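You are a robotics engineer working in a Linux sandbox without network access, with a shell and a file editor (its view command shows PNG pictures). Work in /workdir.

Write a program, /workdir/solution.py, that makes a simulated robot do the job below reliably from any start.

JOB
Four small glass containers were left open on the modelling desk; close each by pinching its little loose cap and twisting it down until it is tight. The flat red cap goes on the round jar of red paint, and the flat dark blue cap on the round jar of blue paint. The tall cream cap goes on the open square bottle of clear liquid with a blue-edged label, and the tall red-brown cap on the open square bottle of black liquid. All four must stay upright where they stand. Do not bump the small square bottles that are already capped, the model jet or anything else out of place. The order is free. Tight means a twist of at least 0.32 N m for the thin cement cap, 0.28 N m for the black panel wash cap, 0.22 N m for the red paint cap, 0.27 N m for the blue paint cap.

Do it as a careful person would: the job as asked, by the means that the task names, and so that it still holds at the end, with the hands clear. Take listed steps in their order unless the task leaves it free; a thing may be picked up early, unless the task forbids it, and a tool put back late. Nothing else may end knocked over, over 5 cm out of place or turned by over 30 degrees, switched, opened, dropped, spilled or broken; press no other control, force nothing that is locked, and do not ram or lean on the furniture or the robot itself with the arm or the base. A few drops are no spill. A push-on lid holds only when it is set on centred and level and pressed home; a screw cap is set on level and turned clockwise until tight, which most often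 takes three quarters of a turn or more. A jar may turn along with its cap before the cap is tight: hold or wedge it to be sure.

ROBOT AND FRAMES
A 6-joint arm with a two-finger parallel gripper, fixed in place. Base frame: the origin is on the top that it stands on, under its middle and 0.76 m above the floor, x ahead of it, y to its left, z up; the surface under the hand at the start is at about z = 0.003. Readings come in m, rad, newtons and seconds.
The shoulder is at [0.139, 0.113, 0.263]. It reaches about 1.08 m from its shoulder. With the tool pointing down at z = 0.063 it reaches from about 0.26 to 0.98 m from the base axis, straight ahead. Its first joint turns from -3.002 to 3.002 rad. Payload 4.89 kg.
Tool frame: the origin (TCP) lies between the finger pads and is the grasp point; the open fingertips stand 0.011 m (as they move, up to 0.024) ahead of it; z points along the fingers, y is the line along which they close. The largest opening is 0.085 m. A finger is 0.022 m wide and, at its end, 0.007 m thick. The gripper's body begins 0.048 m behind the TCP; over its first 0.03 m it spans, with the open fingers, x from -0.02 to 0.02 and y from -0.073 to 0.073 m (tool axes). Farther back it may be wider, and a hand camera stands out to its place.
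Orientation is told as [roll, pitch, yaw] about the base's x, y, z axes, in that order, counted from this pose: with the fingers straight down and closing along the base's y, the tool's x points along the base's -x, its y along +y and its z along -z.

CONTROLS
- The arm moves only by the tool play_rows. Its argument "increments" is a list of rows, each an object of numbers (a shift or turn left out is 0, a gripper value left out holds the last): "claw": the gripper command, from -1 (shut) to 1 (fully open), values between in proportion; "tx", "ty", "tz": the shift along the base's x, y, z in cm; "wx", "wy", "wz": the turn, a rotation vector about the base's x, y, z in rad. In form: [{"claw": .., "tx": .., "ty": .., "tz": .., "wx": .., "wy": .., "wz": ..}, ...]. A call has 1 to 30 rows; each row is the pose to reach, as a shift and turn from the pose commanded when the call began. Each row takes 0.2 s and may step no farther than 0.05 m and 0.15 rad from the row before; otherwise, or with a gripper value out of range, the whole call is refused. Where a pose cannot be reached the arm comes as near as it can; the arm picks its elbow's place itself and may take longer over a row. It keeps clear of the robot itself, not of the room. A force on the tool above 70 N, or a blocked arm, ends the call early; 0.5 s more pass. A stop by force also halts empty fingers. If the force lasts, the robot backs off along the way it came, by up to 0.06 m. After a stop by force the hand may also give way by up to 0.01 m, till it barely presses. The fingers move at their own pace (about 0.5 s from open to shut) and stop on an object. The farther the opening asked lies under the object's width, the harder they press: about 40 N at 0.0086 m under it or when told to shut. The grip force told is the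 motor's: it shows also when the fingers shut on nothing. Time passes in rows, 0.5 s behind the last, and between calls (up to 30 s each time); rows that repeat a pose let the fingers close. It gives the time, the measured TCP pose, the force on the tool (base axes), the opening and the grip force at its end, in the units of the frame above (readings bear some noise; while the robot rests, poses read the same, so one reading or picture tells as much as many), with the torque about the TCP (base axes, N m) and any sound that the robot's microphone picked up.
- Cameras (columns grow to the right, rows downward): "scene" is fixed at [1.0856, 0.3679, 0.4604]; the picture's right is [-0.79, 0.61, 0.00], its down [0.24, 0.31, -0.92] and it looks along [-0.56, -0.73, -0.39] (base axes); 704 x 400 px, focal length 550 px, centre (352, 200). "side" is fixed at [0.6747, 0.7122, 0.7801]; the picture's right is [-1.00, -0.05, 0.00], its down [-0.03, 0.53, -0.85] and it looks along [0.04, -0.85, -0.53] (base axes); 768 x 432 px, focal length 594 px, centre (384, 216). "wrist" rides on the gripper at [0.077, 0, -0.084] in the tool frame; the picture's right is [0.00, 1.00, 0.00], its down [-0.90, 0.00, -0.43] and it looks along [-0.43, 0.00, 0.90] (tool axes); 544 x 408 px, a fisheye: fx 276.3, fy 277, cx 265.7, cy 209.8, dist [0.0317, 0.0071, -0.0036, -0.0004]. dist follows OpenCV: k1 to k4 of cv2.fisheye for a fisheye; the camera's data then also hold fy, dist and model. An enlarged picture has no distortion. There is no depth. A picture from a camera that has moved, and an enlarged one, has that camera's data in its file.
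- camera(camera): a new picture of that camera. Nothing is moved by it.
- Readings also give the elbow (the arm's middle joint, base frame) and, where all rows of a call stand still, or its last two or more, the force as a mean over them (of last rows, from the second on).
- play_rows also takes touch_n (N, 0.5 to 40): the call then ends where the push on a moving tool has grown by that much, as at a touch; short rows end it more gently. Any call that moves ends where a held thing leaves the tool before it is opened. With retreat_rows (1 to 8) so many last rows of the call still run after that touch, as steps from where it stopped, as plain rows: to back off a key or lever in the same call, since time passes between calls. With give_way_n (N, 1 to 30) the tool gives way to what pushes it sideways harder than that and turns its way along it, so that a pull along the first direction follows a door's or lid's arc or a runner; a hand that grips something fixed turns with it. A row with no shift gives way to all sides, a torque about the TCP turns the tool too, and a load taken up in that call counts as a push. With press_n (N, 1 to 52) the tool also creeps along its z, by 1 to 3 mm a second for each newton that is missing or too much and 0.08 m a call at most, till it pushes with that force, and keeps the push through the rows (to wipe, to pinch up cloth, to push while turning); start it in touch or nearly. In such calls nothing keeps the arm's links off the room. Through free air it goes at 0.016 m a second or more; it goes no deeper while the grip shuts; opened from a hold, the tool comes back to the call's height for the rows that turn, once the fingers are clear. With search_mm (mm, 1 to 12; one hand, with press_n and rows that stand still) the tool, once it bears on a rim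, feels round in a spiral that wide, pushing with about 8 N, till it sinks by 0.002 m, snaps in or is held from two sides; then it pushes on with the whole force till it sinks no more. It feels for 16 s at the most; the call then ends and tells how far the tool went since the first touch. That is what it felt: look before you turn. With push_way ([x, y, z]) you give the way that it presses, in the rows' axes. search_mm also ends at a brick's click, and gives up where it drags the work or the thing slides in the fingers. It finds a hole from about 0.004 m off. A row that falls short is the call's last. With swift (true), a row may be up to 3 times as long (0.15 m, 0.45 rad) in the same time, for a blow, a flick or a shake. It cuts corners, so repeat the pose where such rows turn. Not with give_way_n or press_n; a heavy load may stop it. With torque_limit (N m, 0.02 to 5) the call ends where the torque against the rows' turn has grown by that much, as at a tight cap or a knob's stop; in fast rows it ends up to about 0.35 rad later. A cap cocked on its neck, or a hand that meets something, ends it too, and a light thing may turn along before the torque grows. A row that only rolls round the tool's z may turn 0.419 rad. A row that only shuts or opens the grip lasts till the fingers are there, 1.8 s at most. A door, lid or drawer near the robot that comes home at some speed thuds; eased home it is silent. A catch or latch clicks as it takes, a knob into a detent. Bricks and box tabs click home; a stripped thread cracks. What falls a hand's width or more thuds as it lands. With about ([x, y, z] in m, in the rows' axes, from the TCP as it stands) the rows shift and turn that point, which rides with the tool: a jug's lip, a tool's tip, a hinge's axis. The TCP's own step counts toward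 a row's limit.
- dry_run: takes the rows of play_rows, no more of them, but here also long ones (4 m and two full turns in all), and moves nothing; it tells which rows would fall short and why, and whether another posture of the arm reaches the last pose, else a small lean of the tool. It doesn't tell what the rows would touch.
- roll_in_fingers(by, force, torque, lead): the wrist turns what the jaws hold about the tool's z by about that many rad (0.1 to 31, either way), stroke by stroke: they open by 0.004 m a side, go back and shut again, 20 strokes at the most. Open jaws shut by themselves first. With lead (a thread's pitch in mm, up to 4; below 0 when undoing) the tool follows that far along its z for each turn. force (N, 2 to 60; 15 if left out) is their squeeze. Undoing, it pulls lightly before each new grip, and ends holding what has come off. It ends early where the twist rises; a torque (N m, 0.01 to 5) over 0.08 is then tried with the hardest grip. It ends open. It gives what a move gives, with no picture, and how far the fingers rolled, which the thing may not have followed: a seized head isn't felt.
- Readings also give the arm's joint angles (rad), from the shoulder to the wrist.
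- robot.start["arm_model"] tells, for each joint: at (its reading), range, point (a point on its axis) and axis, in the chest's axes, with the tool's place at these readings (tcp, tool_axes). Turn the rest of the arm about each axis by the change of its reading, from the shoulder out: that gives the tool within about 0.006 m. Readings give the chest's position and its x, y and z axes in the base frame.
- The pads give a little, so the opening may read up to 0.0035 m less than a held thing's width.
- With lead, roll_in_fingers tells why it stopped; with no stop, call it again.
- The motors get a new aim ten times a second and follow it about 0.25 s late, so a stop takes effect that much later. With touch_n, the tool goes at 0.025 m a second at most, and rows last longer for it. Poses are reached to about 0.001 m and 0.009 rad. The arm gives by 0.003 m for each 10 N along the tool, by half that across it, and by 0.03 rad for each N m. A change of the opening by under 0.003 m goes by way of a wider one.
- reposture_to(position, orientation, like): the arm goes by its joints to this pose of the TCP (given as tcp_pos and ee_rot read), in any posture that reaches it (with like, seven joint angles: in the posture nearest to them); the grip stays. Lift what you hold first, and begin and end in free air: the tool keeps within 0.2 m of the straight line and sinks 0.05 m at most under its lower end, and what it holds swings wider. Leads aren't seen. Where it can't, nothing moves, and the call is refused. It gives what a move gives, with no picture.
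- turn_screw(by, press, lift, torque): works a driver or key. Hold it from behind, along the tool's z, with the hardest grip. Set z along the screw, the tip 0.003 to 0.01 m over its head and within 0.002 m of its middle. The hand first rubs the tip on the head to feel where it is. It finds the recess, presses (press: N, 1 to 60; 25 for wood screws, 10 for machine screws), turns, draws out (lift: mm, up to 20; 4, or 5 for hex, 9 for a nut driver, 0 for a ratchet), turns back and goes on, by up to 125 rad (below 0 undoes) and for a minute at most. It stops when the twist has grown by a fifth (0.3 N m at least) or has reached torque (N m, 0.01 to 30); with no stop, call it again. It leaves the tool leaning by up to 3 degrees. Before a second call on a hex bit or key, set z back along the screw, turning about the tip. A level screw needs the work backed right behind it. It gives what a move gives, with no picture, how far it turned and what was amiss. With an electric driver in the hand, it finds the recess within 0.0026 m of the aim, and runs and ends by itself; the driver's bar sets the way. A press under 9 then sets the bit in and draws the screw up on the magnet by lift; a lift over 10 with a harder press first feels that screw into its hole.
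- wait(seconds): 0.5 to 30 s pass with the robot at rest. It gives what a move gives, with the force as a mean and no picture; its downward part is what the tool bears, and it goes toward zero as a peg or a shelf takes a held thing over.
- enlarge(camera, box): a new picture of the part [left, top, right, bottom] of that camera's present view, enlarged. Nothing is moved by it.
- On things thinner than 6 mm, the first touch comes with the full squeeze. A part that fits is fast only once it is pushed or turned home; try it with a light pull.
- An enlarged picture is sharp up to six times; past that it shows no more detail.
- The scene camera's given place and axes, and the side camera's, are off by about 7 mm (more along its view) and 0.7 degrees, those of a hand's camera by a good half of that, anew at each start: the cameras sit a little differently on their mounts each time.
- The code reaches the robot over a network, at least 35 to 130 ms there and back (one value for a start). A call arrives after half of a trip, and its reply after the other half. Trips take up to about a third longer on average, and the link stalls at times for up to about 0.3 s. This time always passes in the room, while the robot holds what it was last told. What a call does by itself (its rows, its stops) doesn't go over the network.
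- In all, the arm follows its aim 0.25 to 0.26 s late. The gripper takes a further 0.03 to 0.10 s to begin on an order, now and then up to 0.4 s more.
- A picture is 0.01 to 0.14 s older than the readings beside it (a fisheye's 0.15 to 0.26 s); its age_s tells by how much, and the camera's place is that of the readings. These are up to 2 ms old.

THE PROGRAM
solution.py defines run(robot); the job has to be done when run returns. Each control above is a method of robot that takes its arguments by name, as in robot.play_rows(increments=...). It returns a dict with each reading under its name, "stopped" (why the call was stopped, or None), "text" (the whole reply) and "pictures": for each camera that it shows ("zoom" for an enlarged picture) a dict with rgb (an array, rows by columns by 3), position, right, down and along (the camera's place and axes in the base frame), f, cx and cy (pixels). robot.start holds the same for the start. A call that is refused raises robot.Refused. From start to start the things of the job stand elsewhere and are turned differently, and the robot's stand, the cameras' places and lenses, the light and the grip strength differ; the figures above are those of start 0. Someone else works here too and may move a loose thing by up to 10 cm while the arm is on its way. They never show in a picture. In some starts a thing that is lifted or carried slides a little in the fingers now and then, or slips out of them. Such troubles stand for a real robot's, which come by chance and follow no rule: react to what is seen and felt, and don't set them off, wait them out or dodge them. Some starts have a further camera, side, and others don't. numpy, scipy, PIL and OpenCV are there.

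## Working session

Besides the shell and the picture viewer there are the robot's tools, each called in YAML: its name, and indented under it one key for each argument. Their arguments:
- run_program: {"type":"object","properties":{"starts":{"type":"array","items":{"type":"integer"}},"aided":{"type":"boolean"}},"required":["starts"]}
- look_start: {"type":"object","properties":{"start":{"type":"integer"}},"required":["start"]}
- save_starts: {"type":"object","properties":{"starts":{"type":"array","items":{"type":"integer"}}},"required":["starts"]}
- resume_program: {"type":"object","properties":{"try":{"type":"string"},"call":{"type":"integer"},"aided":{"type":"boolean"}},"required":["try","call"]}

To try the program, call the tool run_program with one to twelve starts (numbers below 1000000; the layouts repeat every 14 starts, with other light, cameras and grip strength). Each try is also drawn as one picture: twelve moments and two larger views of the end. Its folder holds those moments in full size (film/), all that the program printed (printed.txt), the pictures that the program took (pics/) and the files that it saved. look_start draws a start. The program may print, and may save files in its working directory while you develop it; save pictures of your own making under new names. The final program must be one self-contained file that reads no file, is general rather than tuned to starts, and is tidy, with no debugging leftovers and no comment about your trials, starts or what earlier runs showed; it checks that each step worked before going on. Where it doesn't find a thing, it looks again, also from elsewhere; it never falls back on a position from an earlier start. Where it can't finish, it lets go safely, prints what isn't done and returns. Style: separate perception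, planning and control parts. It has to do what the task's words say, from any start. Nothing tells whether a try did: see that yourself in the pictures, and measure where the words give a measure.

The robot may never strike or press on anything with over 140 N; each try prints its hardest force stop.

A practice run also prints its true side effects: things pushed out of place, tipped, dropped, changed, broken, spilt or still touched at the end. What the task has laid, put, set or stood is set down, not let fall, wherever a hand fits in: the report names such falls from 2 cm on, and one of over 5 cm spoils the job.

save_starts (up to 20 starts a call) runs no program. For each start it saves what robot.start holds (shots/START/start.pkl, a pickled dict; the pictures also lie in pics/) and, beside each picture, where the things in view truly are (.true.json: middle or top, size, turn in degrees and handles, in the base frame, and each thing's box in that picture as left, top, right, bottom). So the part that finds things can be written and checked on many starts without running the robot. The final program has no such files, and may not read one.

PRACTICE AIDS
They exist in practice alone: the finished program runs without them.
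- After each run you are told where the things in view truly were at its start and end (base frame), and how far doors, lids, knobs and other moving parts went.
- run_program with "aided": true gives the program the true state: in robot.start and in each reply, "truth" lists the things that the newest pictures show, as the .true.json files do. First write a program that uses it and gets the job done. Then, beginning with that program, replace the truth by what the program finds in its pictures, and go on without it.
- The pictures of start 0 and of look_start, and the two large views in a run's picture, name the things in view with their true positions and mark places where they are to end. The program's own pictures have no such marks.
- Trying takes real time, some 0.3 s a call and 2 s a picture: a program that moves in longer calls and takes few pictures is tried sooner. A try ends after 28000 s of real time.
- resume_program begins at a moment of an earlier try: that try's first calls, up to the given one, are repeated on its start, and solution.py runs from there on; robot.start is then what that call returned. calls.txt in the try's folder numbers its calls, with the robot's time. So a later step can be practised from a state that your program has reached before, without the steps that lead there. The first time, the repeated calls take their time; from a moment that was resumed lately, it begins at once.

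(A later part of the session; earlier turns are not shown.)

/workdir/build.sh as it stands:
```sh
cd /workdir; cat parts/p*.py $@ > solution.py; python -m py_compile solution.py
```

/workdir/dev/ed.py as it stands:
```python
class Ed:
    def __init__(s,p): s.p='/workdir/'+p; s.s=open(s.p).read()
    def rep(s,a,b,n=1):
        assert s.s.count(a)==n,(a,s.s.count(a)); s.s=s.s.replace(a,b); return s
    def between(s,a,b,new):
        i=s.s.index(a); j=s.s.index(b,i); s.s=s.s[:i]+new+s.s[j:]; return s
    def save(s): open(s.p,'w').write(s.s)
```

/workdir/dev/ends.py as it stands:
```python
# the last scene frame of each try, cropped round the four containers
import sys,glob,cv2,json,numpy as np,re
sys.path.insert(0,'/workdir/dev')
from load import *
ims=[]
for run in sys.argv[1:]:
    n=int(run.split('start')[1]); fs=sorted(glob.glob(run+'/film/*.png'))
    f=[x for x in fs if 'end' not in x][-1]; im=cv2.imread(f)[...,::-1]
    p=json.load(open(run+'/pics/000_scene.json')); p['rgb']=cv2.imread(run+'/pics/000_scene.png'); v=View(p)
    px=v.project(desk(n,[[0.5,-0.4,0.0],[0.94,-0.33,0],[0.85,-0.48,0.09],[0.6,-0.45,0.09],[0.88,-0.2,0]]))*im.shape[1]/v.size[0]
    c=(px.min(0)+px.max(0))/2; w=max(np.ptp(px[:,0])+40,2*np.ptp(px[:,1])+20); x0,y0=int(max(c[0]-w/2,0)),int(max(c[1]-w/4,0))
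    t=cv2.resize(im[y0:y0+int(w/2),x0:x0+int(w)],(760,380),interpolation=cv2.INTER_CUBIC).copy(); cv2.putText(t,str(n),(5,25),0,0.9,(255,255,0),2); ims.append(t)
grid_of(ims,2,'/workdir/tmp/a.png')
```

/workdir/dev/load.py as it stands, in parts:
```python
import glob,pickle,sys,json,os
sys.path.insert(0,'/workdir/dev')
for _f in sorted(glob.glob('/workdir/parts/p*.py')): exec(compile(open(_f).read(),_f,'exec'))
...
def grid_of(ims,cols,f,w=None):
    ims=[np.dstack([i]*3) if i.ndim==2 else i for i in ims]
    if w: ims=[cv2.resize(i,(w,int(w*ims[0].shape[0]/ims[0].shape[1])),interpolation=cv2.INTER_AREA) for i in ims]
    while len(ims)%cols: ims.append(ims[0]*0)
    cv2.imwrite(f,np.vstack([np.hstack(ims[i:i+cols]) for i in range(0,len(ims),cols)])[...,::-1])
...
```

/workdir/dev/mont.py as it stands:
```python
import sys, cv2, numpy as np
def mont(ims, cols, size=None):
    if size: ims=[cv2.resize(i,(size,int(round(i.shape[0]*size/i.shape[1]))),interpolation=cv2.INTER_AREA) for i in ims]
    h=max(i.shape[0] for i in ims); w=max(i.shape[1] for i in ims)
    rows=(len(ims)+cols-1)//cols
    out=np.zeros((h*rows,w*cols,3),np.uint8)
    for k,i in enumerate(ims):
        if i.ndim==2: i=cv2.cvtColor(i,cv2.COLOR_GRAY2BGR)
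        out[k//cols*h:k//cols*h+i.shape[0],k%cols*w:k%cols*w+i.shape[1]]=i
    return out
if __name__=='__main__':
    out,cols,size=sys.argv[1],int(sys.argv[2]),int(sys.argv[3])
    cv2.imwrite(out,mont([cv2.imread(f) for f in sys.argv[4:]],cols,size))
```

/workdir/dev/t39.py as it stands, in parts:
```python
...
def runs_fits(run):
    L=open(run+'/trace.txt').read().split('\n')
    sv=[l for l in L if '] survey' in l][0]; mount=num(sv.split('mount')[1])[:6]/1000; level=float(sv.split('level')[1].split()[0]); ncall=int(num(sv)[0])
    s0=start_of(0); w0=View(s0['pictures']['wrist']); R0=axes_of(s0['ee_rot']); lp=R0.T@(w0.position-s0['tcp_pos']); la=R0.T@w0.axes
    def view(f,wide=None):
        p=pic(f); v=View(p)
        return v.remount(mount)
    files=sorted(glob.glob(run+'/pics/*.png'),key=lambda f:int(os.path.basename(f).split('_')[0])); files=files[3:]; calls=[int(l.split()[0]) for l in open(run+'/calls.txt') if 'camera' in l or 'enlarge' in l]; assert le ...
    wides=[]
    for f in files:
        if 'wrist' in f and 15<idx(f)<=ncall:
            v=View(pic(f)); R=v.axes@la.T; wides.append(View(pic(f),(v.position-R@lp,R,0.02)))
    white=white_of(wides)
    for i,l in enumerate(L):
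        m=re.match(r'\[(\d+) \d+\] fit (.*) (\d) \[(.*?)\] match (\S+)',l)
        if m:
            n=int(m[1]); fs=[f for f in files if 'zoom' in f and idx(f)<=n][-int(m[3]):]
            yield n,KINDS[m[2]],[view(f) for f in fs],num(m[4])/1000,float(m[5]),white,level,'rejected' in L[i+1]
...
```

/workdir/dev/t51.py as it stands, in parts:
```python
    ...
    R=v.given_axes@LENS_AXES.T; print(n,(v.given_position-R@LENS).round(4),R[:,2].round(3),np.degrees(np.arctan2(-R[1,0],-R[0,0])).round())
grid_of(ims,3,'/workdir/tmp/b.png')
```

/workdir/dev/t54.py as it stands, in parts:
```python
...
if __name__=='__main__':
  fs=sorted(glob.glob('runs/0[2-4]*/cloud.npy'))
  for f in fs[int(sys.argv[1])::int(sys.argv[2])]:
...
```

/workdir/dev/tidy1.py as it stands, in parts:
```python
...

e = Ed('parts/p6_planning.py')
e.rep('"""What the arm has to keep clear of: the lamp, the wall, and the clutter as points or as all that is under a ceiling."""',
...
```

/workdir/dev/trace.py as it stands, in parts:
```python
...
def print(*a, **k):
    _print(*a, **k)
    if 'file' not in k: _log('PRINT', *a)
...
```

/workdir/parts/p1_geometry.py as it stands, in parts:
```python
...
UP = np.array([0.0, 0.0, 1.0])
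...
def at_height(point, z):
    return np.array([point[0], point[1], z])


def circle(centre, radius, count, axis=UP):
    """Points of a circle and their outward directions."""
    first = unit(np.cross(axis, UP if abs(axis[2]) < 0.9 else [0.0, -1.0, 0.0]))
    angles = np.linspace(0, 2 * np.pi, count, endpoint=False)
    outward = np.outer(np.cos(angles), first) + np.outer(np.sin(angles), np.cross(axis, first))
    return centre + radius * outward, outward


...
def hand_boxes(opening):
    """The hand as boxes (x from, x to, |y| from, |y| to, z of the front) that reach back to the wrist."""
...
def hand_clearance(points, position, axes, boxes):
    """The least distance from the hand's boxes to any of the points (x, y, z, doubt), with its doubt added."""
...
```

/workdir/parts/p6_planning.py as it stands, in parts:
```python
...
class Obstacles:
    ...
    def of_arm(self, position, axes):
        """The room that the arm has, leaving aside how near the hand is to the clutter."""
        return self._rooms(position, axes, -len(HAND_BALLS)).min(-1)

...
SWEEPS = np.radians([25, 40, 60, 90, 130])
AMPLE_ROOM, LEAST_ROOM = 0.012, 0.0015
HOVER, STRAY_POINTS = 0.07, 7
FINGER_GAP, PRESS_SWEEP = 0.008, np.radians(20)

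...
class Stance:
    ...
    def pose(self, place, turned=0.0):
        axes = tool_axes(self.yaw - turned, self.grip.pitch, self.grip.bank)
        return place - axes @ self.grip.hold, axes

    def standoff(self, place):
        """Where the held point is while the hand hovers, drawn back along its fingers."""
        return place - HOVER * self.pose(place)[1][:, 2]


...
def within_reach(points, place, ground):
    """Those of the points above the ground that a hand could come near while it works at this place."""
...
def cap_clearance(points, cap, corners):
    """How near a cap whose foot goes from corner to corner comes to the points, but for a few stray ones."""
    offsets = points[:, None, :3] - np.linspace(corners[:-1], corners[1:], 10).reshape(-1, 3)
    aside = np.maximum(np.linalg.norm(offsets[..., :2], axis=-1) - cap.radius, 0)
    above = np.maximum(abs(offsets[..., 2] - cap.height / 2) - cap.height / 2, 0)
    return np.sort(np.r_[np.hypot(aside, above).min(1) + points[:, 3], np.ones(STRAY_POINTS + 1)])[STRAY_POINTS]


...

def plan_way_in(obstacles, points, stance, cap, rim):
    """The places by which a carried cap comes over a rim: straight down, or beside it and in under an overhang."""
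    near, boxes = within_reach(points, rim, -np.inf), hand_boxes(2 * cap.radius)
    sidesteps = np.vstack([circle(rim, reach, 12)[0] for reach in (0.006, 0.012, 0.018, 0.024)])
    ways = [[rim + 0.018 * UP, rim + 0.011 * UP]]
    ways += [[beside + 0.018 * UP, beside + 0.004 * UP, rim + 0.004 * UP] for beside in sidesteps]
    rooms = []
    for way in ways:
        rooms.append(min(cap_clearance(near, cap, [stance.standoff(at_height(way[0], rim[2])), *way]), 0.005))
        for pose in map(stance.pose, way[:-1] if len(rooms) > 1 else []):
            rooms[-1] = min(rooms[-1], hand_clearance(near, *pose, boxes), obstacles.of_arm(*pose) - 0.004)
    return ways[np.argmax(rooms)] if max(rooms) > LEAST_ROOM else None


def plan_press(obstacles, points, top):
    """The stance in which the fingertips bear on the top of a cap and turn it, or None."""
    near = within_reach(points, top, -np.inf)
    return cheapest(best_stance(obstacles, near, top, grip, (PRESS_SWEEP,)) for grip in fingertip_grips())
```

```bash
cd /workdir; python - <<'EOF'
import sys; sys.path.insert(0,'dev')
from ed import Ed
e=Ed('parts/p6_planning.py')
e.rep('''AMPLE_ROOM, LEAST_ROOM = 0.012, 0.0015
HOVER, STRAY_POINTS = 0.07, 7
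''','''AMPLE_ROOM, FAIR_ROOM, LEAST_ROOM = 0.012, 0.005, 0.0015
HOVER, SIDESTEPS = 0.07, (0.006, 0.012, 0.018)
STRAY_POINTS = 7
''')
e.between('def plan_way_in','def plan_press','''def plan_way_in(obstacles, points, stance, cap, rim):
    """The places by which a carried cap comes over a rim: straight down, or beside it and in under an overhang."""
    near, boxes = within_reach(points, rim, -np.inf), hand_boxes(2 * cap.radius)

    def cap_room(way):
        return cap_clearance(near, cap, [stance.standoff(at_height(way[0], rim[2])), *way])

    def room(way):
        poses = [stance.pose(place) for place in way]
        return min([FAIR_ROOM, cap_room(way)] + [hand_clearance(near, *pose, boxes) for pose in poses]
                   + [obstacles.of_arm(*pose) - 0.004 for pose in poses])

    straight = [rim + 0.018 * UP, rim + 0.011 * UP]
    if cap_room(straight) > FAIR_ROOM:
        return straight
    best = max([straight] + [[beside + 0.018 * UP, beside + 0.004 * UP, rim + 0.004 * UP]
                             for sidestep in SIDESTEPS for beside in circle(rim, sidestep, 12)[0]], key=room)
    return best if room(best) > LEAST_ROOM else None


''')
e.save()
EOF
sh build.sh; python dev/lint.py 2>&1 | tail -5; sed -i "s#fs=sorted(glob.glob('runs/0\[2-4\]\*/cloud.npy'))#fs=sorted(glob.glob('runs/04[38]*/cloud.npy')+glob.glob('runs/0[2-4]*_start*[57]/cloud.npy')[:6])#" dev/t54.py
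(OMP_NUM_THREADS=1 timeout 400 python dev/t54.py 0 2 > tmp/o1.txt 2>&1 &  OMP_NUM_THREADS=1 timeout 400 python dev/t54.py 1 2 > tmp/o2.txt 2>&1; wait); sort tmp/o1.txt tmp/o2.txt | cut -c1-150
```

```text
lines 1767 over 120: 0 max 120
023_start5 5 pick27 in7 SIDE[6. 0.] | pick50 in39 | pick43 in28 | pick14 in37
027_start47 5 pick27 in7 SIDE[6. 0.] | pick51 in39 | pick45 in26 | pick14 in36
029_start105 7 pick30 in37 | pick50 in38 | pick40 in21 | pick32 in33
037_start107 9 pick18 in32 | pick52 in30 | pick40 in26 | pick28 in43
040_start115 3 pick19 in49 | pick52 in88 | pick39 in50 | pick32 in50
040_start117 5 pick28 in8 SIDE[6. 0.] | pick50 in38 | pick44 in30 | pick16 in37
043_start121 9 pick19 in30 | pick51 in30 | pick39 in25 | pick14 in41
043_start122 10 pick18 in34 | pick54 in18 | pick38 in62 | pick10 in32
043_start123 11 pick21 in23 | pick52 in38 | pick15 in63 | pick36 in33
043_start124 12 pick21 in50 | pick50 in39 | pick17 in50 | pick9 in29
043_start125 13 pick22 in26 | pick52 in39 | pick38 in32 | pick17 in49
043_start126 0 pick24 in8 | pick51 in37 | pick32 in25 | pick36 in53
043_start127 1 pick25 in18 | pick18 in27 | pick39 in44 | pick9 in52
048_start128 2 pick18 in47 | pick51 in38 | pick39 in66 | pick11 in35
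048_start129 3 pick13 in49 | pick51 in88 | pick40 in50 | pick15 in35
048_start130 4 pick27 in49 | pick50 in44 | pick40 in27 | pick20 in37
048_start131 5 pick27 in8 SIDE[6. 0.] | pick51 in37 | pick44 in28 | pick34 in33
048_start132 6 pick27 in13 | pick53 in27 | pick40 in59 | pick30 in35
048_start133 7 pick31 in37 | pick51 in39 | pick38 in20 | pick14 in33
048_start134 8 pick18 in33 | pick51 in38 | pick35 in36 | pick14 in54
```

```bash
cd /workdir; (OMP_NUM_THREADS=1 timeout 500 python dev/mock.py 5 move=2 slip=1 > tmp/o1.txt 2>&1 &  OMP_NUM_THREADS=1 timeout 500 python dev/mock.py 0 miss=1 stall=3 force=1 lost=1 > tmp/o2.txt 2>&1; wait); tail -n 14 tmp/o1.txt tmp/o2.txt | cut -c1-170; cp solution.py tmp/final_v4.py; md5sum solution.py
```

```text
==> tmp/o1.txt <==
   FAULT slip
red paint jar: a move was cut short (held thing left)
   FAULT move
red paint jar: the red paint jar has been moved
   FAULT move
red paint jar: the red paint jar has been moved
red paint jar: closed and tight
blue paint jar: closed and tight
black panel wash: closed and tight
thin cement: closed and tight
calls 356 tight [0.292, 0.292, 0.36, 0.4] held None z 0.283

==> tmp/o2.txt <==
   FAULT lost
   FAULT miss
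thin cement: the fingers did not close on the thin cement cap
   FAULT stall
   FAULT stall
   FAULT stall
   FAULT force
red paint jar: closed and tight
blue paint jar: closed and tight
black panel wash: closed and tight
thin cement: closed and tight
calls 352 tight [0.292, 0.292, 0.36, 0.4] held None z 0.284
ecdcc1305818df7f2c446c8f4e5171f0  solution.py
```

run_program:
  starts: [130,135,136,137,138,139,140,145]

```text
start 130: the program ran to its end; ended at 1364 s after 700 calls; force stops 0; side effects: none; picture: runs/050_start130/film.png
truly, at the start (base frame, m): black panel wash middle [0.677, -0.354, 0.028], turned -159.0 degrees; thin cement middle [0.818, -0.352, 0.028], turned -160.0 degrees; red paint jar middle [0.767, -0.444, 0.024], turned 127.0 degrees; blue paint jar middle [0.838, -0.427, 0.024], turned 170.0 degrees; grey panel wash middle [0.65, -0.43, 0.028], turned -150.0 degrees; desk lamp shade middle [0.445, -0.19, 0.283], turned to 0.0 degrees (shut 0.0, open 45.0); port wing middle [0.617, -0.087, 0.072], turned -138.0 degrees; cockpit canopy middle [0.69, -0.045, 0.012], turned 172.0 degrees; port tailplane middle [0.569, -0.177, 0.061], turned to 0.0 degrees (shut 0.0, open 16.0); port wheel middle [0.663, -0.144, 0.035], turned -150.0 degrees; masking marker middle [0.393, -0.073, 0.009], turned -180.0 degrees; model jet middle [0.736, -0.16, 0.075], turned -150.0 degrees; missile pylon middle [0.77, -0.105, 0.031], turned -136.0 degrees; lid middle [0.343, -0.093, 0.009], turned 179.0 degrees; work mat middle [0.729, -0.148, 0.004], turned 180.0 degrees; turntable plate middle [0.747, -0.162, 0.02], turned to -0.0 degrees (shut 0.0, open 360.0)
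truly, at the end (base frame, m): black panel wash middle [0.676, -0.349, 0.028], turned -156.0 degrees; thin cement middle [0.818, -0.342, 0.028], turned -152.0 degrees; red paint jar middle [0.768, -0.442, 0.024], turned 117.0 degrees; blue paint jar middle [0.839, -0.426, 0.024], turned 152.0 degrees; grey panel wash middle [0.65, -0.43, 0.028], turned -150.0 degrees; model jet middle [0.736, -0.16, 0.075], turned -150.0 degrees; starboard wing middle [0.74, -0.299, 0.072], turned 18.0 degrees; port wing middle [0.617, -0.087, 0.072], turned -138.0 degrees; missile pylon middle [0.77, -0.105, 0.031], turned -136.0 degrees; port wheel middle [0.663, -0.144, 0.035], turned -150.0 degrees; turntable plate middle [0.747, -0.162, 0.02], turned to 0.0 degrees (shut 0.0, open 360.0); paint turntable middle [0.747, -0.162, 0.009], turned 180.0 degrees; starboard tailplane middle [0.639, -0.296, 0.061], turned to 0.0 degrees (shut 0.0, open 16.0); work mat middle [0.729, -0.148, 0.004], turned 180.0 degrees; port tailplane middle [0.569, -0.177, 0.061], turned to 0.0 degrees (shut 0.0, open 16.0); desk lamp shade middle [0.445, -0.19, 0.283], turned to 0.0 degrees (shut 0.0, open 45.0)
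truly, parts that move: desk lamp shade turns from 0 (shut) to 45 (open) degrees: 0 at the start, 0 to 0 on the way, 0 at the end; port tailplane turns from 0 (shut) to 16 (open) degrees: 0 at the start, 0 to 0 on the way, 0 at the end; turntable plate turns from 0 (shut) to 360 (open) degrees: -0 at the start, -0 to -0 on the way, 0 at the end; port wing spar turns from 48 (shut) to 0 (open) degrees: 0 at the start, 0 to 0 on the way, 0 at the end; starboard tailplane turns from 0 (shut) to 16 (open) degrees: 0 at the start, 0 to 0 on the way, 0 at the end; airbrush trigger slides from 0 (shut) to 3 (open) mm: -0 at the start, -0 to -0 on the way, -0 at the end; starboard wing spar turns from 48 (shut) to 0 (open) degrees: 0 at the start, 0 to 0 on the way, 0 at the end
red paint jar: closed and tight
blue paint jar: closed and tight
black panel wash: closed and tight
thin cement: closed and tight

start 135: the program ran to its end; ended at 1451 s after 703 calls; force stops 0; side effects: none; picture: runs/050_start135/film.png
truly, at the start (base frame, m): black panel wash middle [0.622, -0.363, 0.028], turned 76.0 degrees; thin cement middle [0.817, -0.407, 0.028], turned -103.0 degrees; red paint jar middle [0.664, -0.475, 0.024], turned 88.0 degrees; blue paint jar middle [0.756, -0.41, 0.024], turned -146.0 degrees; grey panel wash middle [0.6, -0.43, 0.028], turned -150.0 degrees; port wing middle [0.567, -0.087, 0.072], turned -138.0 degrees; cockpit canopy middle [0.64, -0.044, 0.012], turned 172.0 degrees; desk lamp shade middle [0.395, -0.19, 0.283], turned to 0.0 degrees (shut 0.0, open 45.0)
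truly, at the end (base frame, m): black panel wash middle [0.622, -0.362, 0.028], turned 79.0 degrees; thin cement middle [0.818, -0.406, 0.028], turned -95.0 degrees; red paint jar middle [0.667, -0.474, 0.024], turned 78.0 degrees; blue paint jar middle [0.755, -0.408, 0.024], turned -165.0 degrees; grey panel wash middle [0.6, -0.43, 0.028], turned -150.0 degrees; model jet middle [0.686, -0.159, 0.075], turned -150.0 degrees; port wing middle [0.567, -0.087, 0.072], turned -138.0 degrees; starboard wing middle [0.69, -0.298, 0.072], turned 18.0 degrees; port wheel middle [0.613, -0.144, 0.035], turned -150.0 degrees; missile pylon middle [0.72, -0.105, 0.031], turned -136.0 degrees; turntable plate middle [0.697, -0.162, 0.02], turned to 0.0 degrees (shut 0.0, open 360.0); port tailplane middle [0.519, -0.177, 0.061], turned to 0.0 degrees (shut 0.0, open 16.0); paint turntable middle [0.697, -0.162, 0.009], turned -180.0 degrees; work mat middle [0.679, -0.148, 0.004], turned 180.0 degrees; starboard tailplane middle [0.589, -0.296, 0.061], turned to 0.0 degrees (shut 0.0, open 16.0); desk lamp shade middle [0.395, -0.19, 0.283], turned to 0.0 degrees (shut 0.0, open 45.0)
truly, parts that move: desk lamp shade turns from 0 (shut) to 45 (open) degrees: 0 at the start, 0 to 0 on the way, 0 at the end; port tailplane turns from 0 (shut) to 16 (open) degrees: 0 at the start, 0 to 0 on the way, 0 at the end; starboard tailplane turns from 0 (shut) to 16 (open) degrees: 0 at the start, 0 to 0 on the way, 0 at the end; turntable plate turns from 0 (shut) to 360 (open) degrees: -0 at the start, -0 to -0 on the way, 0 at the end; port wing spar turns from 48 (shut) to 0 (open) degrees: 0 at the start, 0 to 0 on the way, 0 at the end; airbrush trigger slides from 0 (shut)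 to 3 (open) mm: -0 at the start, -0 to -0 on the way, -0 at the end
black panel wash: a move was cut short (stopped in row 5: the held thing left the tool; the commanded pose is now the measured one)
red paint jar: closed and tight
blue paint jar: closed and tight
black panel wash: closed and tight
thin cement: closed and tight

start 136: the program ran to its end; ended at 1328 s after 679 calls; force stops 0; side effects: none; picture: runs/050_start136/film.png
truly, at the start (base frame, m): black panel wash middle [0.792, -0.352, 0.028], turned -20.0 degrees; thin cement middle [0.78, -0.475, 0.028], turned 166.0 degrees; red paint jar middle [0.698, -0.412, 0.024], turned -85.0 degrees; blue paint jar middle [0.874, -0.366, 0.024], turned 173.0 degrees; grey panel wash middle [0.6, -0.43, 0.028], turned -150.0 degrees; desk lamp shade middle [0.395, -0.19, 0.283], turned to 0.0 degrees (shut 0.0, open 45.0); port wing middle [0.567, -0.087, 0.072], turned -138.0 degrees; port tailplane middle [0.519, -0.177, 0.061], turned to 0.0 degrees (shut 0.0, open 16.0); model jet middle [0.686, -0.159, 0.075], turned -150.0 degrees; starboard tailplane middle [0.589, -0.296, 0.061], turned to 0.0 degrees (shut 0.0, open 16.0); starboard wing middle [0.69, -0.298, 0.072], turned 18.0 degrees; port wheel middle [0.613, -0.144, 0.035], turned -150.0 degrees; turntable plate middle [0.697, -0.162, 0.02], turned to -0.0 degrees (shut 0.0, open 360.0); missile pylon middle [0.72, -0.105, 0.031], turned -136.0 degrees; paint turntable middle [0.697, -0.162, 0.009], turned -180.0 degrees; work mat middle [0.679, -0.148, 0.004], turned 180.0 degrees
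truly, at the end (base frame, m): black panel wash middle [0.789, -0.351, 0.028], turned -17.0 degrees; thin cement middle [0.779, -0.474, 0.028], turned 167.0 degrees; red paint jar middle [0.692, -0.41, 0.024], turned -97.0 degrees; blue paint jar middle [0.873, -0.364, 0.024], turned 155.0 degrees; grey panel wash middle [0.6, -0.43, 0.028], turned -150.0 degrees; model jet middle [0.686, -0.159, 0.075], turned -150.0 degrees; port wing middle [0.567, -0.087, 0.072], turned -138.0 degrees; starboard wing middle [0.69, -0.298, 0.072], turned 18.0 degrees; port wheel middle [0.613, -0.144, 0.035], turned -150.0 degrees; missile pylon middle [0.72, -0.105, 0.031], turned -136.0 degrees; turntable plate middle [0.697, -0.162, 0.02], turned to 0.0 degrees (shut 0.0, open 360.0); paint turntable middle [0.697, -0.162, 0.009], turned -180.0 degrees; port tailplane middle [0.519, -0.177, 0.061], turned to 0.0 degrees (shut 0.0, open 16.0); starboard tailplane middle [0.589, -0.296, 0.061], turned to 0.0 degrees (shut 0.0, open 16.0); work mat middle [0.679, -0.148, 0.004], turned -180.0 degrees; desk lamp shade middle [0.395, -0.19, 0.283], turned to 0.0 degrees (shut 0.0, open 45.0)
truly, parts that move: desk lamp shade turns from 0 (shut) to 45 (open) degrees: 0 at the start, 0 to 0 on the way, 0 at the end; port tailplane turns from 0 (shut) to 16 (open) degrees: 0 at the start, 0 to 0 on the way, 0 at the end; starboard tailplane turns from 0 (shut) to 16 (open) degrees: 0 at the start, 0 to 0 on the way, 0 at the end; turntable plate turns from 0 (shut) to 360 (open) degrees: -0 at the start, -0 to -0 on the way, 0 at the end; port wing spar turns from 48 (shut) to 0 (open) degrees: 0 at the start, 0 to 0 on the way, 0 at the end; airbrush trigger slides from 0 (shut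) to 3 (open) mm: -0 at the start, -0 to -0 on the way, -0 at the end; starboard wing spar turns from 48 (shut) to 0 (open) degrees: 0 at the start, 0 to 0 on the way, 0 at the end
red paint jar: closed and tight
blue paint jar: closed and tight
black panel wash: closed and tight
thin cement: closed and tight

start 137: the program ran to its end; ended at 1337 s after 654 calls; force stops 0; side effects: none; picture: runs/050_start137/film.png
truly, at the start (base frame, m): black panel wash middle [0.792, -0.356, 0.028], turned -176.0 degrees; thin cement middle [0.659, -0.44, 0.028], turned -3.0 degrees; red paint jar middle [0.615, -0.368, 0.024], turned -30.0 degrees; blue paint jar middle [0.89, -0.33, 0.024], turned 180.0 degrees; grey panel wash middle [0.6, -0.43, 0.028], turned -150.0 degrees; port wing middle [0.567, -0.087, 0.072], turned -138.0 degrees; cockpit canopy middle [0.64, -0.045, 0.012], turned 172.0 degrees; missile pylon middle [0.72, -0.105, 0.031], turned -136.0 degrees; red paint cap middle [0.8, -0.04, 0.012], turned 180.0 degrees; port wheel middle [0.613, -0.144, 0.035], turned -150.0 degrees; model jet middle [0.686, -0.16, 0.075], turned -150.0 degrees; desk lamp shade middle [0.395, -0.19, 0.283], turned to 0.0 degrees (shut 0.0, open 45.0); port tailplane middle [0.519, -0.177, 0.061], turned to 0.0 degrees (shut 0.0, open 16.0); work mat middle [0.679, -0.148, 0.004], turned 180.0 degrees; turntable plate middle [0.697, -0.162, 0.02], turned to -0.0 degrees (shut 0.0, open 360.0); paint turntable middle [0.697, -0.162, 0.009], turned 180.0 degrees
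truly, at the end (base frame, m): black panel wash middle [0.792, -0.354, 0.028], turned -174.0 degrees; thin cement middle [0.656, -0.434, 0.028], turned 13.0 degrees; red paint jar middle [0.616, -0.367, 0.024], turned -40.0 degrees; blue paint jar middle [0.89, -0.329, 0.024], turned 165.0 degrees; grey panel wash middle [0.6, -0.43, 0.028], turned -150.0 degrees; model jet middle [0.686, -0.16, 0.075], turned -150.0 degrees; starboard wing middle [0.69, -0.299, 0.072], turned 18.0 degrees; port wing middle [0.567, -0.087, 0.072], turned -138.0 degrees; missile pylon middle [0.72, -0.105, 0.031], turned -136.0 degrees; port wheel middle [0.613, -0.144, 0.035], turned -150.0 degrees; turntable plate middle [0.697, -0.162, 0.02], turned to -0.0 degrees (shut 0.0, open 360.0); paint turntable middle [0.697, -0.162, 0.009], turned 180.0 degrees; starboard tailplane middle [0.589, -0.296, 0.061], turned to 0.0 degrees (shut 0.0, open 16.0); work mat middle [0.679, -0.148, 0.004], turned 180.0 degrees; port tailplane middle [0.519, -0.177, 0.061], turned to 0.0 degrees (shut 0.0, open 16.0); desk lamp shade middle [0.395, -0.19, 0.283], turned to 0.0 degrees (shut 0.0, open 45.0)
truly, parts that move: desk lamp shade turns from 0 (shut) to 45 (open) degrees: 0 at the start, 0 to 0 on the way, 0 at the end; port tailplane turns from 0 (shut) to 16 (open) degrees: 0 at the start, 0 to 0 on the way, 0 at the end; turntable plate turns from 0 (shut) to 360 (open) degrees: -0 at the start, -0 to -0 on the way, -0 at the end; starboard tailplane turns from 0 (shut) to 16 (open) degrees: 0 at the start, 0 to 0 on the way, 0 at the end; port wing spar turns from 48 (shut) to 0 (open) degrees: 0 at the start, 0 to 0 on the way, 0 at the end; airbrush trigger slides from 0 (shut)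 to 3 (open) mm: -0 at the start, -0 to -0 on the way, -0 at the end; speaker key slides from 0 (shut) to 2 (open) mm: -0 at the start, -0 to -0 on the way, -0 at the end; starboard wing spar turns from 48 (shut) to 0 (open) degrees: 0 at the start, 0 to 0 on the way, 0 at the end
red paint jar: closed and tight
blue paint jar: closed and tight
black panel wash: closed and tight
thin cement: closed and tight

start 138: the program ran to its end; ended at 1340 s after 711 calls; force stops 0; side effects: none; picture: runs/050_start138/film.png
truly, at the start (base frame, m): black panel wash middle [0.774, -0.375, 0.028], turned 13.0 degrees; thin cement middle [0.628, -0.357, 0.028], turned 154.0 degrees; red paint jar middle [0.748, -0.455, 0.024], turned 73.0 degrees; blue paint jar middle [0.89, -0.33, 0.024], turned 180.0 degrees; grey panel wash middle [0.6, -0.43, 0.028], turned -150.0 degrees; port wing middle [0.567, -0.087, 0.072], turned -138.0 degrees; desk lamp shade middle [0.395, -0.19, 0.283], turned to 0.0 degrees (shut 0.0, open 45.0); cockpit canopy middle [0.64, -0.045, 0.012], turned 172.0 degrees; port tailplane middle [0.519, -0.177, 0.061], turned to 0.0 degrees (shut 0.0, open 16.0); port wheel middle [0.613, -0.144, 0.035], turned -150.0 degrees; masking marker middle [0.343, -0.073, 0.009], turned -180.0 degrees; model jet middle [0.686, -0.16, 0.075], turned -150.0 degrees; missile pylon middle [0.72, -0.105, 0.031], turned -136.0 degrees; work mat middle [0.679, -0.148, 0.004], turned 180.0 degrees; lid middle [0.293, -0.093, 0.009], turned 179.0 degrees; turntable plate middle [0.697, -0.162, 0.02], turned to -0.0 degrees (shut 0.0, open 360.0)
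truly, at the end (base frame, m): black panel wash middle [0.773, -0.374, 0.028], turned 17.0 degrees; thin cement middle [0.625, -0.353, 0.028], turned 154.0 degrees; red paint jar middle [0.748, -0.452, 0.024], turned 61.0 degrees; blue paint jar middle [0.889, -0.332, 0.024], turned 163.0 degrees; grey panel wash middle [0.6, -0.43, 0.028], turned -150.0 degrees; model jet middle [0.686, -0.16, 0.075], turned -150.0 degrees; port wing middle [0.567, -0.087, 0.072], turned -138.0 degrees; starboard wing middle [0.69, -0.299, 0.072], turned 18.0 degrees; missile pylon middle [0.72, -0.105, 0.031], turned -136.0 degrees; port wheel middle [0.613, -0.144, 0.035], turned -150.0 degrees; turntable plate middle [0.697, -0.162, 0.02], turned to -0.0 degrees (shut 0.0, open 360.0); paint turntable middle [0.697, -0.162, 0.009], turned 180.0 degrees; work mat middle [0.679, -0.148, 0.004], turned 180.0 degrees; port tailplane middle [0.519, -0.177, 0.061], turned to 0.0 degrees (shut 0.0, open 16.0); starboard tailplane middle [0.589, -0.296, 0.061], turned to 0.0 degrees (shut 0.0, open 16.0); cockpit canopy middle [0.64, -0.045, 0.012], turned 172.0 degrees
truly, parts that move: desk lamp shade turns from 0 (shut) to 45 (open) degrees: 0 at the start, 0 to 0 on the way, 0 at the end; port tailplane turns from 0 (shut) to 16 (open) degrees: 0 at the start, 0 to 0 on the way, 0 at the end; turntable plate turns from 0 (shut) to 360 (open) degrees: -0 at the start, -0 to -0 on the way, -0 at the end; starboard tailplane turns from 0 (shut) to 16 (open) degrees: 0 at the start, 0 to 0 on the way, 0 at the end; port wing spar turns from 48 (shut) to 0 (open) degrees: 0 at the start, 0 to 0 on the way, 0 at the end; airbrush trigger slides from 0 (shut) to 3 (open) mm: -0 at the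 start, -0 to -0 on the way, -0 at the end; speaker key slides from 0 (shut) to 2 (open) mm: -0 at the start, -0 to -0 on the way, -0 at the end; starboard wing spar turns from 48 (shut) to 0 (open) degrees: 0 at the start, 0 to 0 on the way, 0 at the end
red paint jar: closed and tight
blue paint jar: closed and tight
black panel wash: closed and tight
thin cement: closed and tight

start 139: the program ran to its end; ended at 1353 s after 683 calls; force stops 1, the hardest at 70 N; side effects: none; picture: runs/050_start139/film.png
truly, at the start (base frame, m): black panel wash middle [0.8, 0.261, 0.028], turned -167.0 degrees; thin cement middle [0.842, 0.203, 0.028], turned -175.0 degrees; red paint jar middle [0.658, 0.091, 0.024], turned -23.0 degrees; blue paint jar middle [0.863, 0.396, 0.024], turned -135.0 degrees; grey panel wash middle [0.728, 0.12, 0.028], turned -105.0 degrees; desk lamp shade middle [0.413, 0.145, 0.283], turned to 0.0 degrees (shut 0.0, open 45.0); desk lamp arm middle [0.429, -0.14, 0.309], turned to 0.0 degrees (shut 0.0, open 75.0); sponge middle [0.286, -0.004, 0.019]; lid middle [0.273, 0.142, 0.009], turned -136.0 degrees; masking marker middle [0.294, 0.191, 0.009], turned -135.0 degrees; sanding block middle [0.382, 0.064, 0.011], turned -45.0 degrees
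truly, at the end (base frame, m): black panel wash middle [0.797, 0.263, 0.028], turned -164.0 degrees; thin cement middle [0.839, 0.204, 0.028], turned -175.0 degrees; red paint jar middle [0.658, 0.094, 0.024], turned -35.0 degrees; blue paint jar middle [0.861, 0.396, 0.024], turned -153.0 degrees; grey panel wash middle [0.728, 0.12, 0.028], turned -105.0 degrees; model jet middle [0.598, 0.372, 0.075], turned -105.0 degrees; starboard wing middle [0.699, 0.277, 0.072], turned 63.0 degrees; port wing middle [0.462, 0.339, 0.072], turned -93.0 degrees; missile pylon middle [0.583, 0.435, 0.031], turned -91.0 degrees; turntable plate middle [0.607, 0.378, 0.02], turned to -0.0 degrees (shut 0.0, open 360.0); starboard tailplane middle [0.626, 0.207, 0.061], turned to 0.0 degrees (shut 0.0, open 16.0); work mat middle [0.585, 0.375, 0.004], turned -135.0 degrees; port tailplane middle [0.492, 0.242, 0.061], turned to 0.0 degrees (shut 0.0, open 16.0); desk lamp shade middle [0.413, 0.145, 0.283], turned to 0.0 degrees (shut 0.0, open 45.0); cockpit canopy middle [0.484, 0.421, 0.012], turned -142.0 degrees; black panel wash cap middle [0.797, 0.263, 0.056], turned 99.0 degrees
truly, parts that move: desk lamp shade turns from 0 (shut) to 45 (open) degrees: 0 at the start, 0 to 0 on the way, 0 at the end; desk lamp arm turns from 0 (shut) to 75 (open) degrees: 0 at the start, 0 to 0 on the way, 0 at the end; port tailplane turns from 0 (shut) to 16 (open) degrees: 0 at the start, 0 to 0 on the way, 0 at the end; starboard tailplane turns from 0 (shut) to 16 (open) degrees: 0 at the start, 0 to 0 on the way, 0 at the end; turntable plate turns from 0 (shut) to 360 (open) degrees: -0 at the start, -0 to -0 on the way, -0 at the end; port wing spar turns from 48 (shut) to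 0 (open) degrees: 0 at the start, 0 to 0 on the way, 0 at the end; airbrush trigger slides from 0 (shut) to 3 (open) mm: -0 at the start, -0 to -0 on the way, -0 at the end; starboard wing spar turns from 48 (shut) to 0 (open) degrees: 0 at the start, 0 to 0 on the way, 0 at the end
red paint jar: closed and tight
blue paint jar: closed and tight
black panel wash: closed and tight
thin cement: closed and tight

start 140: the program ran to its end; ended at 1342 s after 709 calls; force stops 0; side effects: none; picture: runs/050_start140/film.png
truly, at the start (base frame, m): black panel wash middle [0.828, -0.458, 0.028], turned -56.0 degrees; thin cement middle [0.811, -0.384, 0.028], turned 128.0 degrees; red paint jar middle [0.694, -0.382, 0.024], turned 23.0 degrees; blue paint jar middle [0.89, -0.33, 0.024], turned 180.0 degrees; grey panel wash middle [0.6, -0.43, 0.028], turned -150.0 degrees; port wing middle [0.567, -0.087, 0.072], turned -138.0 degrees; cockpit canopy middle [0.64, -0.044, 0.012], turned 172.0 degrees
truly, at the end (base frame, m): black panel wash middle [0.826, -0.456, 0.028], turned -55.0 degrees; thin cement middle [0.809, -0.381, 0.028], turned 134.0 degrees; red paint jar middle [0.691, -0.38, 0.024], turned 12.0 degrees; blue paint jar middle [0.889, -0.33, 0.024], turned 163.0 degrees; grey panel wash middle [0.6, -0.43, 0.028], turned -150.0 degrees; model jet middle [0.686, -0.159, 0.075], turned -150.0 degrees; port wing middle [0.567, -0.087, 0.072], turned -138.0 degrees; starboard wing middle [0.69, -0.298, 0.072], turned 18.0 degrees; missile pylon middle [0.72, -0.105, 0.031], turned -136.0 degrees; port wheel middle [0.613, -0.144, 0.035], turned -150.0 degrees; turntable plate middle [0.697, -0.162, 0.02],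 turned to 0.0 degrees (shut 0.0, open 360.0); paint turntable middle [0.697, -0.162, 0.009], turned -180.0 degrees; work mat middle [0.679, -0.148, 0.004], turned -180.0 degrees; port tailplane middle [0.519, -0.177, 0.061], turned to 0.0 degrees (shut 0.0, open 16.0); starboard tailplane middle [0.589, -0.296, 0.061], turned to 0.0 degrees (shut 0.0, open 16.0); cockpit canopy middle [0.64, -0.044, 0.012], turned 173.0 degrees
truly, parts that move: desk lamp shade turns from 0 (shut) to 45 (open) degrees: 0 at the start, 0 to 0 on the way, 0 at the end; port tailplane turns from 0 (shut) to 16 (open) degrees: 0 at the start, 0 to 0 on the way, 0 at the end; starboard tailplane turns from 0 (shut) to 16 (open) degrees: 0 at the start, 0 to 0 on the way, 0 at the end; turntable plate turns from 0 (shut) to 360 (open) degrees: -0 at the start, -0 to -0 on the way, 0 at the end; port wing spar turns from 48 (shut) to 0 (open) degrees: 0 at the start, 0 to 0 on the way, 0 at the end; speaker key slides from 0 (shut) to 2 (open) mm: -0 at the start, -0 to -0 on the way, -0 at the end; airbrush trigger slides from 0 (shut) to 3 (open) mm: -0 at the start, -0 to -0 on the way, -0 at the end; starboard wing spar turns from 48 (shut) to 0 (open) degrees: 0 at the start, 0 to 0 on the way, 0 at the end
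red paint jar: closed and tight
blue paint jar: closed and tight
black panel wash: closed and tight
thin cement: closed and tight

start 145: the program ran to its end; ended at 1421 s after 740 calls; force stops 0; side effects: none; picture: runs/050_start145/film.png
truly, at the start (base frame, m): black panel wash middle [0.523, -0.403, 0.028], turned 1.0 degrees; thin cement middle [0.83, -0.393, 0.028], turned -163.0 degrees; red paint jar middle [0.733, -0.351, 0.024], turned 38.0 degrees; blue paint jar middle [0.89, -0.33, 0.024], turned 180.0 degrees; grey panel wash middle [0.6, -0.43, 0.028], turned -150.0 degrees; desk lamp shade middle [0.395, -0.19, 0.283], turned to 0.0 degrees (shut 0.0, open 45.0); port wing middle [0.567, -0.087, 0.072], turned -138.0 degrees; port tailplane middle [0.519, -0.177, 0.061], turned to 0.0 degrees (shut 0.0, open 16.0); port wheel middle [0.613, -0.144, 0.035], turned -150.0 degrees; model jet middle [0.686, -0.159, 0.075], turned -150.0 degrees; cockpit canopy middle [0.64, -0.044, 0.012], turned 172.0 degrees; starboard tailplane middle [0.589, -0.296, 0.061], turned to 0.0 degrees (shut 0.0, open 16.0); masking marker middle [0.343, -0.073, 0.009], turned -180.0 degrees; missile pylon middle [0.72, -0.105, 0.031], turned -136.0 degrees; work mat middle [0.679, -0.148, 0.004], turned 180.0 degrees; turntable plate middle [0.697, -0.162, 0.02], turned to -0.0 degrees (shut 0.0, open 360.0)
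truly, at the end (base frame, m): black panel wash middle [0.521, -0.402, 0.028], turned 4.0 degrees; thin cement middle [0.825, -0.389, 0.028], turned -160.0 degrees; red paint jar middle [0.731, -0.351, 0.024], turned 23.0 degrees; blue paint jar middle [0.889, -0.326, 0.024], turned 161.0 degrees; grey panel wash middle [0.6, -0.43, 0.028], turned -150.0 degrees; model jet middle [0.686, -0.159, 0.075], turned -150.0 degrees; port wing middle [0.567, -0.087, 0.072], turned -138.0 degrees; starboard wing middle [0.69, -0.298, 0.072], turned 18.0 degrees; missile pylon middle [0.72, -0.105, 0.031], turned -136.0 degrees; port wheel middle [0.613, -0.144, 0.035], turned -150.0 degrees; turntable plate middle [0.697, -0.162, 0.02], turned to -0.0 degrees (shut 0.0, open 360.0); paint turntable middle [0.697, -0.162, 0.009], turned -180.0 degrees; work mat middle [0.679, -0.148, 0.004], turned -180.0 degrees; port tailplane middle [0.519, -0.177, 0.061], turned to 0.0 degrees (shut 0.0, open 16.0); starboard tailplane middle [0.589, -0.296, 0.061], turned to 0.0 degrees (shut 0.0, open 16.0); cockpit canopy middle [0.64, -0.044, 0.012], turned 173.0 degrees
truly, parts that move: desk lamp shade turns from 0 (shut) to 45 (open) degrees: 0 at the start, 0 to 0 on the way, 0 at the end; port tailplane turns from 0 (shut) to 16 (open) degrees: 0 at the start, 0 to 0 on the way, 0 at the end; starboard tailplane turns from 0 (shut) to 16 (open) degrees: 0 at the start, 0 to 0 on the way, 0 at the end; turntable plate turns from 0 (shut) to 360 (open) degrees: -0 at the start, -0 to -0 on the way, -0 at the end; port wing spar turns from 48 (shut) to 0 (open) degrees: 0 at the start, 0 to 0 on the way, 0 at the end; airbrush trigger slides from 0 (shut) to 3 (open) mm: -0 at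 the start, -0 to -0 on the way, -0 at the end; speaker key slides from 0 (shut) to 2 (open) mm: -0 at the start, -0 to -0 on the way, -0 at the end; starboard wing spar turns from 48 (shut) to 0 (open) degrees: 0 at the start, 0 to 0 on the way, 0 at the end
red paint jar: closed and tight
blue paint jar: closed and tight
black panel wash: closed and tight
thin cement: closed and tight
```

```bash
cd /workdir; python dev/ends.py runs/050_start* ; python - <<'EOF'
import sys; sys.path.insert(0,'/workdir/dev')
from load import *
r='runs/050_start135'
num=lambda f:int(os.path.basename(f).split('_')[0])
z=sorted([f for f in glob.glob(r+'/pics/*.png') if num(f)>0],key=num); c=[l.split() for l in open(r+'/calls.txt') if 'enlarge' in l or 'camera' in l]
print(len(z),len(c))
print(' '.join('%d%s@%s'%(num(f),os.path.basename(f).split('_')[1][0],l[0]) for f,l in zip(z,c) if num(f)>140))
ims=[]
for f in z:
    if num(f)>140:
        t=cv2.resize(cv2.imread(f)[...,::-1],(125,125)).copy(); cv2.putText(t,str(num(f)),(3,15),0,0.5,(255,255,0),1); ims.append(t)
grid_of(ims,12,'/workdir/tmp/b.png')
EOF
```

```text
121 121
146z@122 159z@134 163z@138 184z@157 186z@159 189z@161 191z@163 193z@165 195z@167 204z@175 261z@229 263z@231 265z@233 280z@247 284z@251 296z@262 299z@265 328z@292 330z@294 332z@296 334z@298 336z@300 338z@302 347z@310 403z@364 405z@366 407z@368 426z@386 442z@402 450z@409 463z@422 466z@425 484z@442 487z@444 489z@446 491z@448 493z@450 495z@452 502z@459 564z@519 566z@521 568z@523 582z@537 587z@541 599z@553 601z@555 603z@557 605z@559 607z@561 610z@563 614z@567 628z@581 634z@587 649z@601 651z@603 653z@605 655z@607 657z@609 662z@614 730z@680 732z@682 734z@684 752z@702
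```

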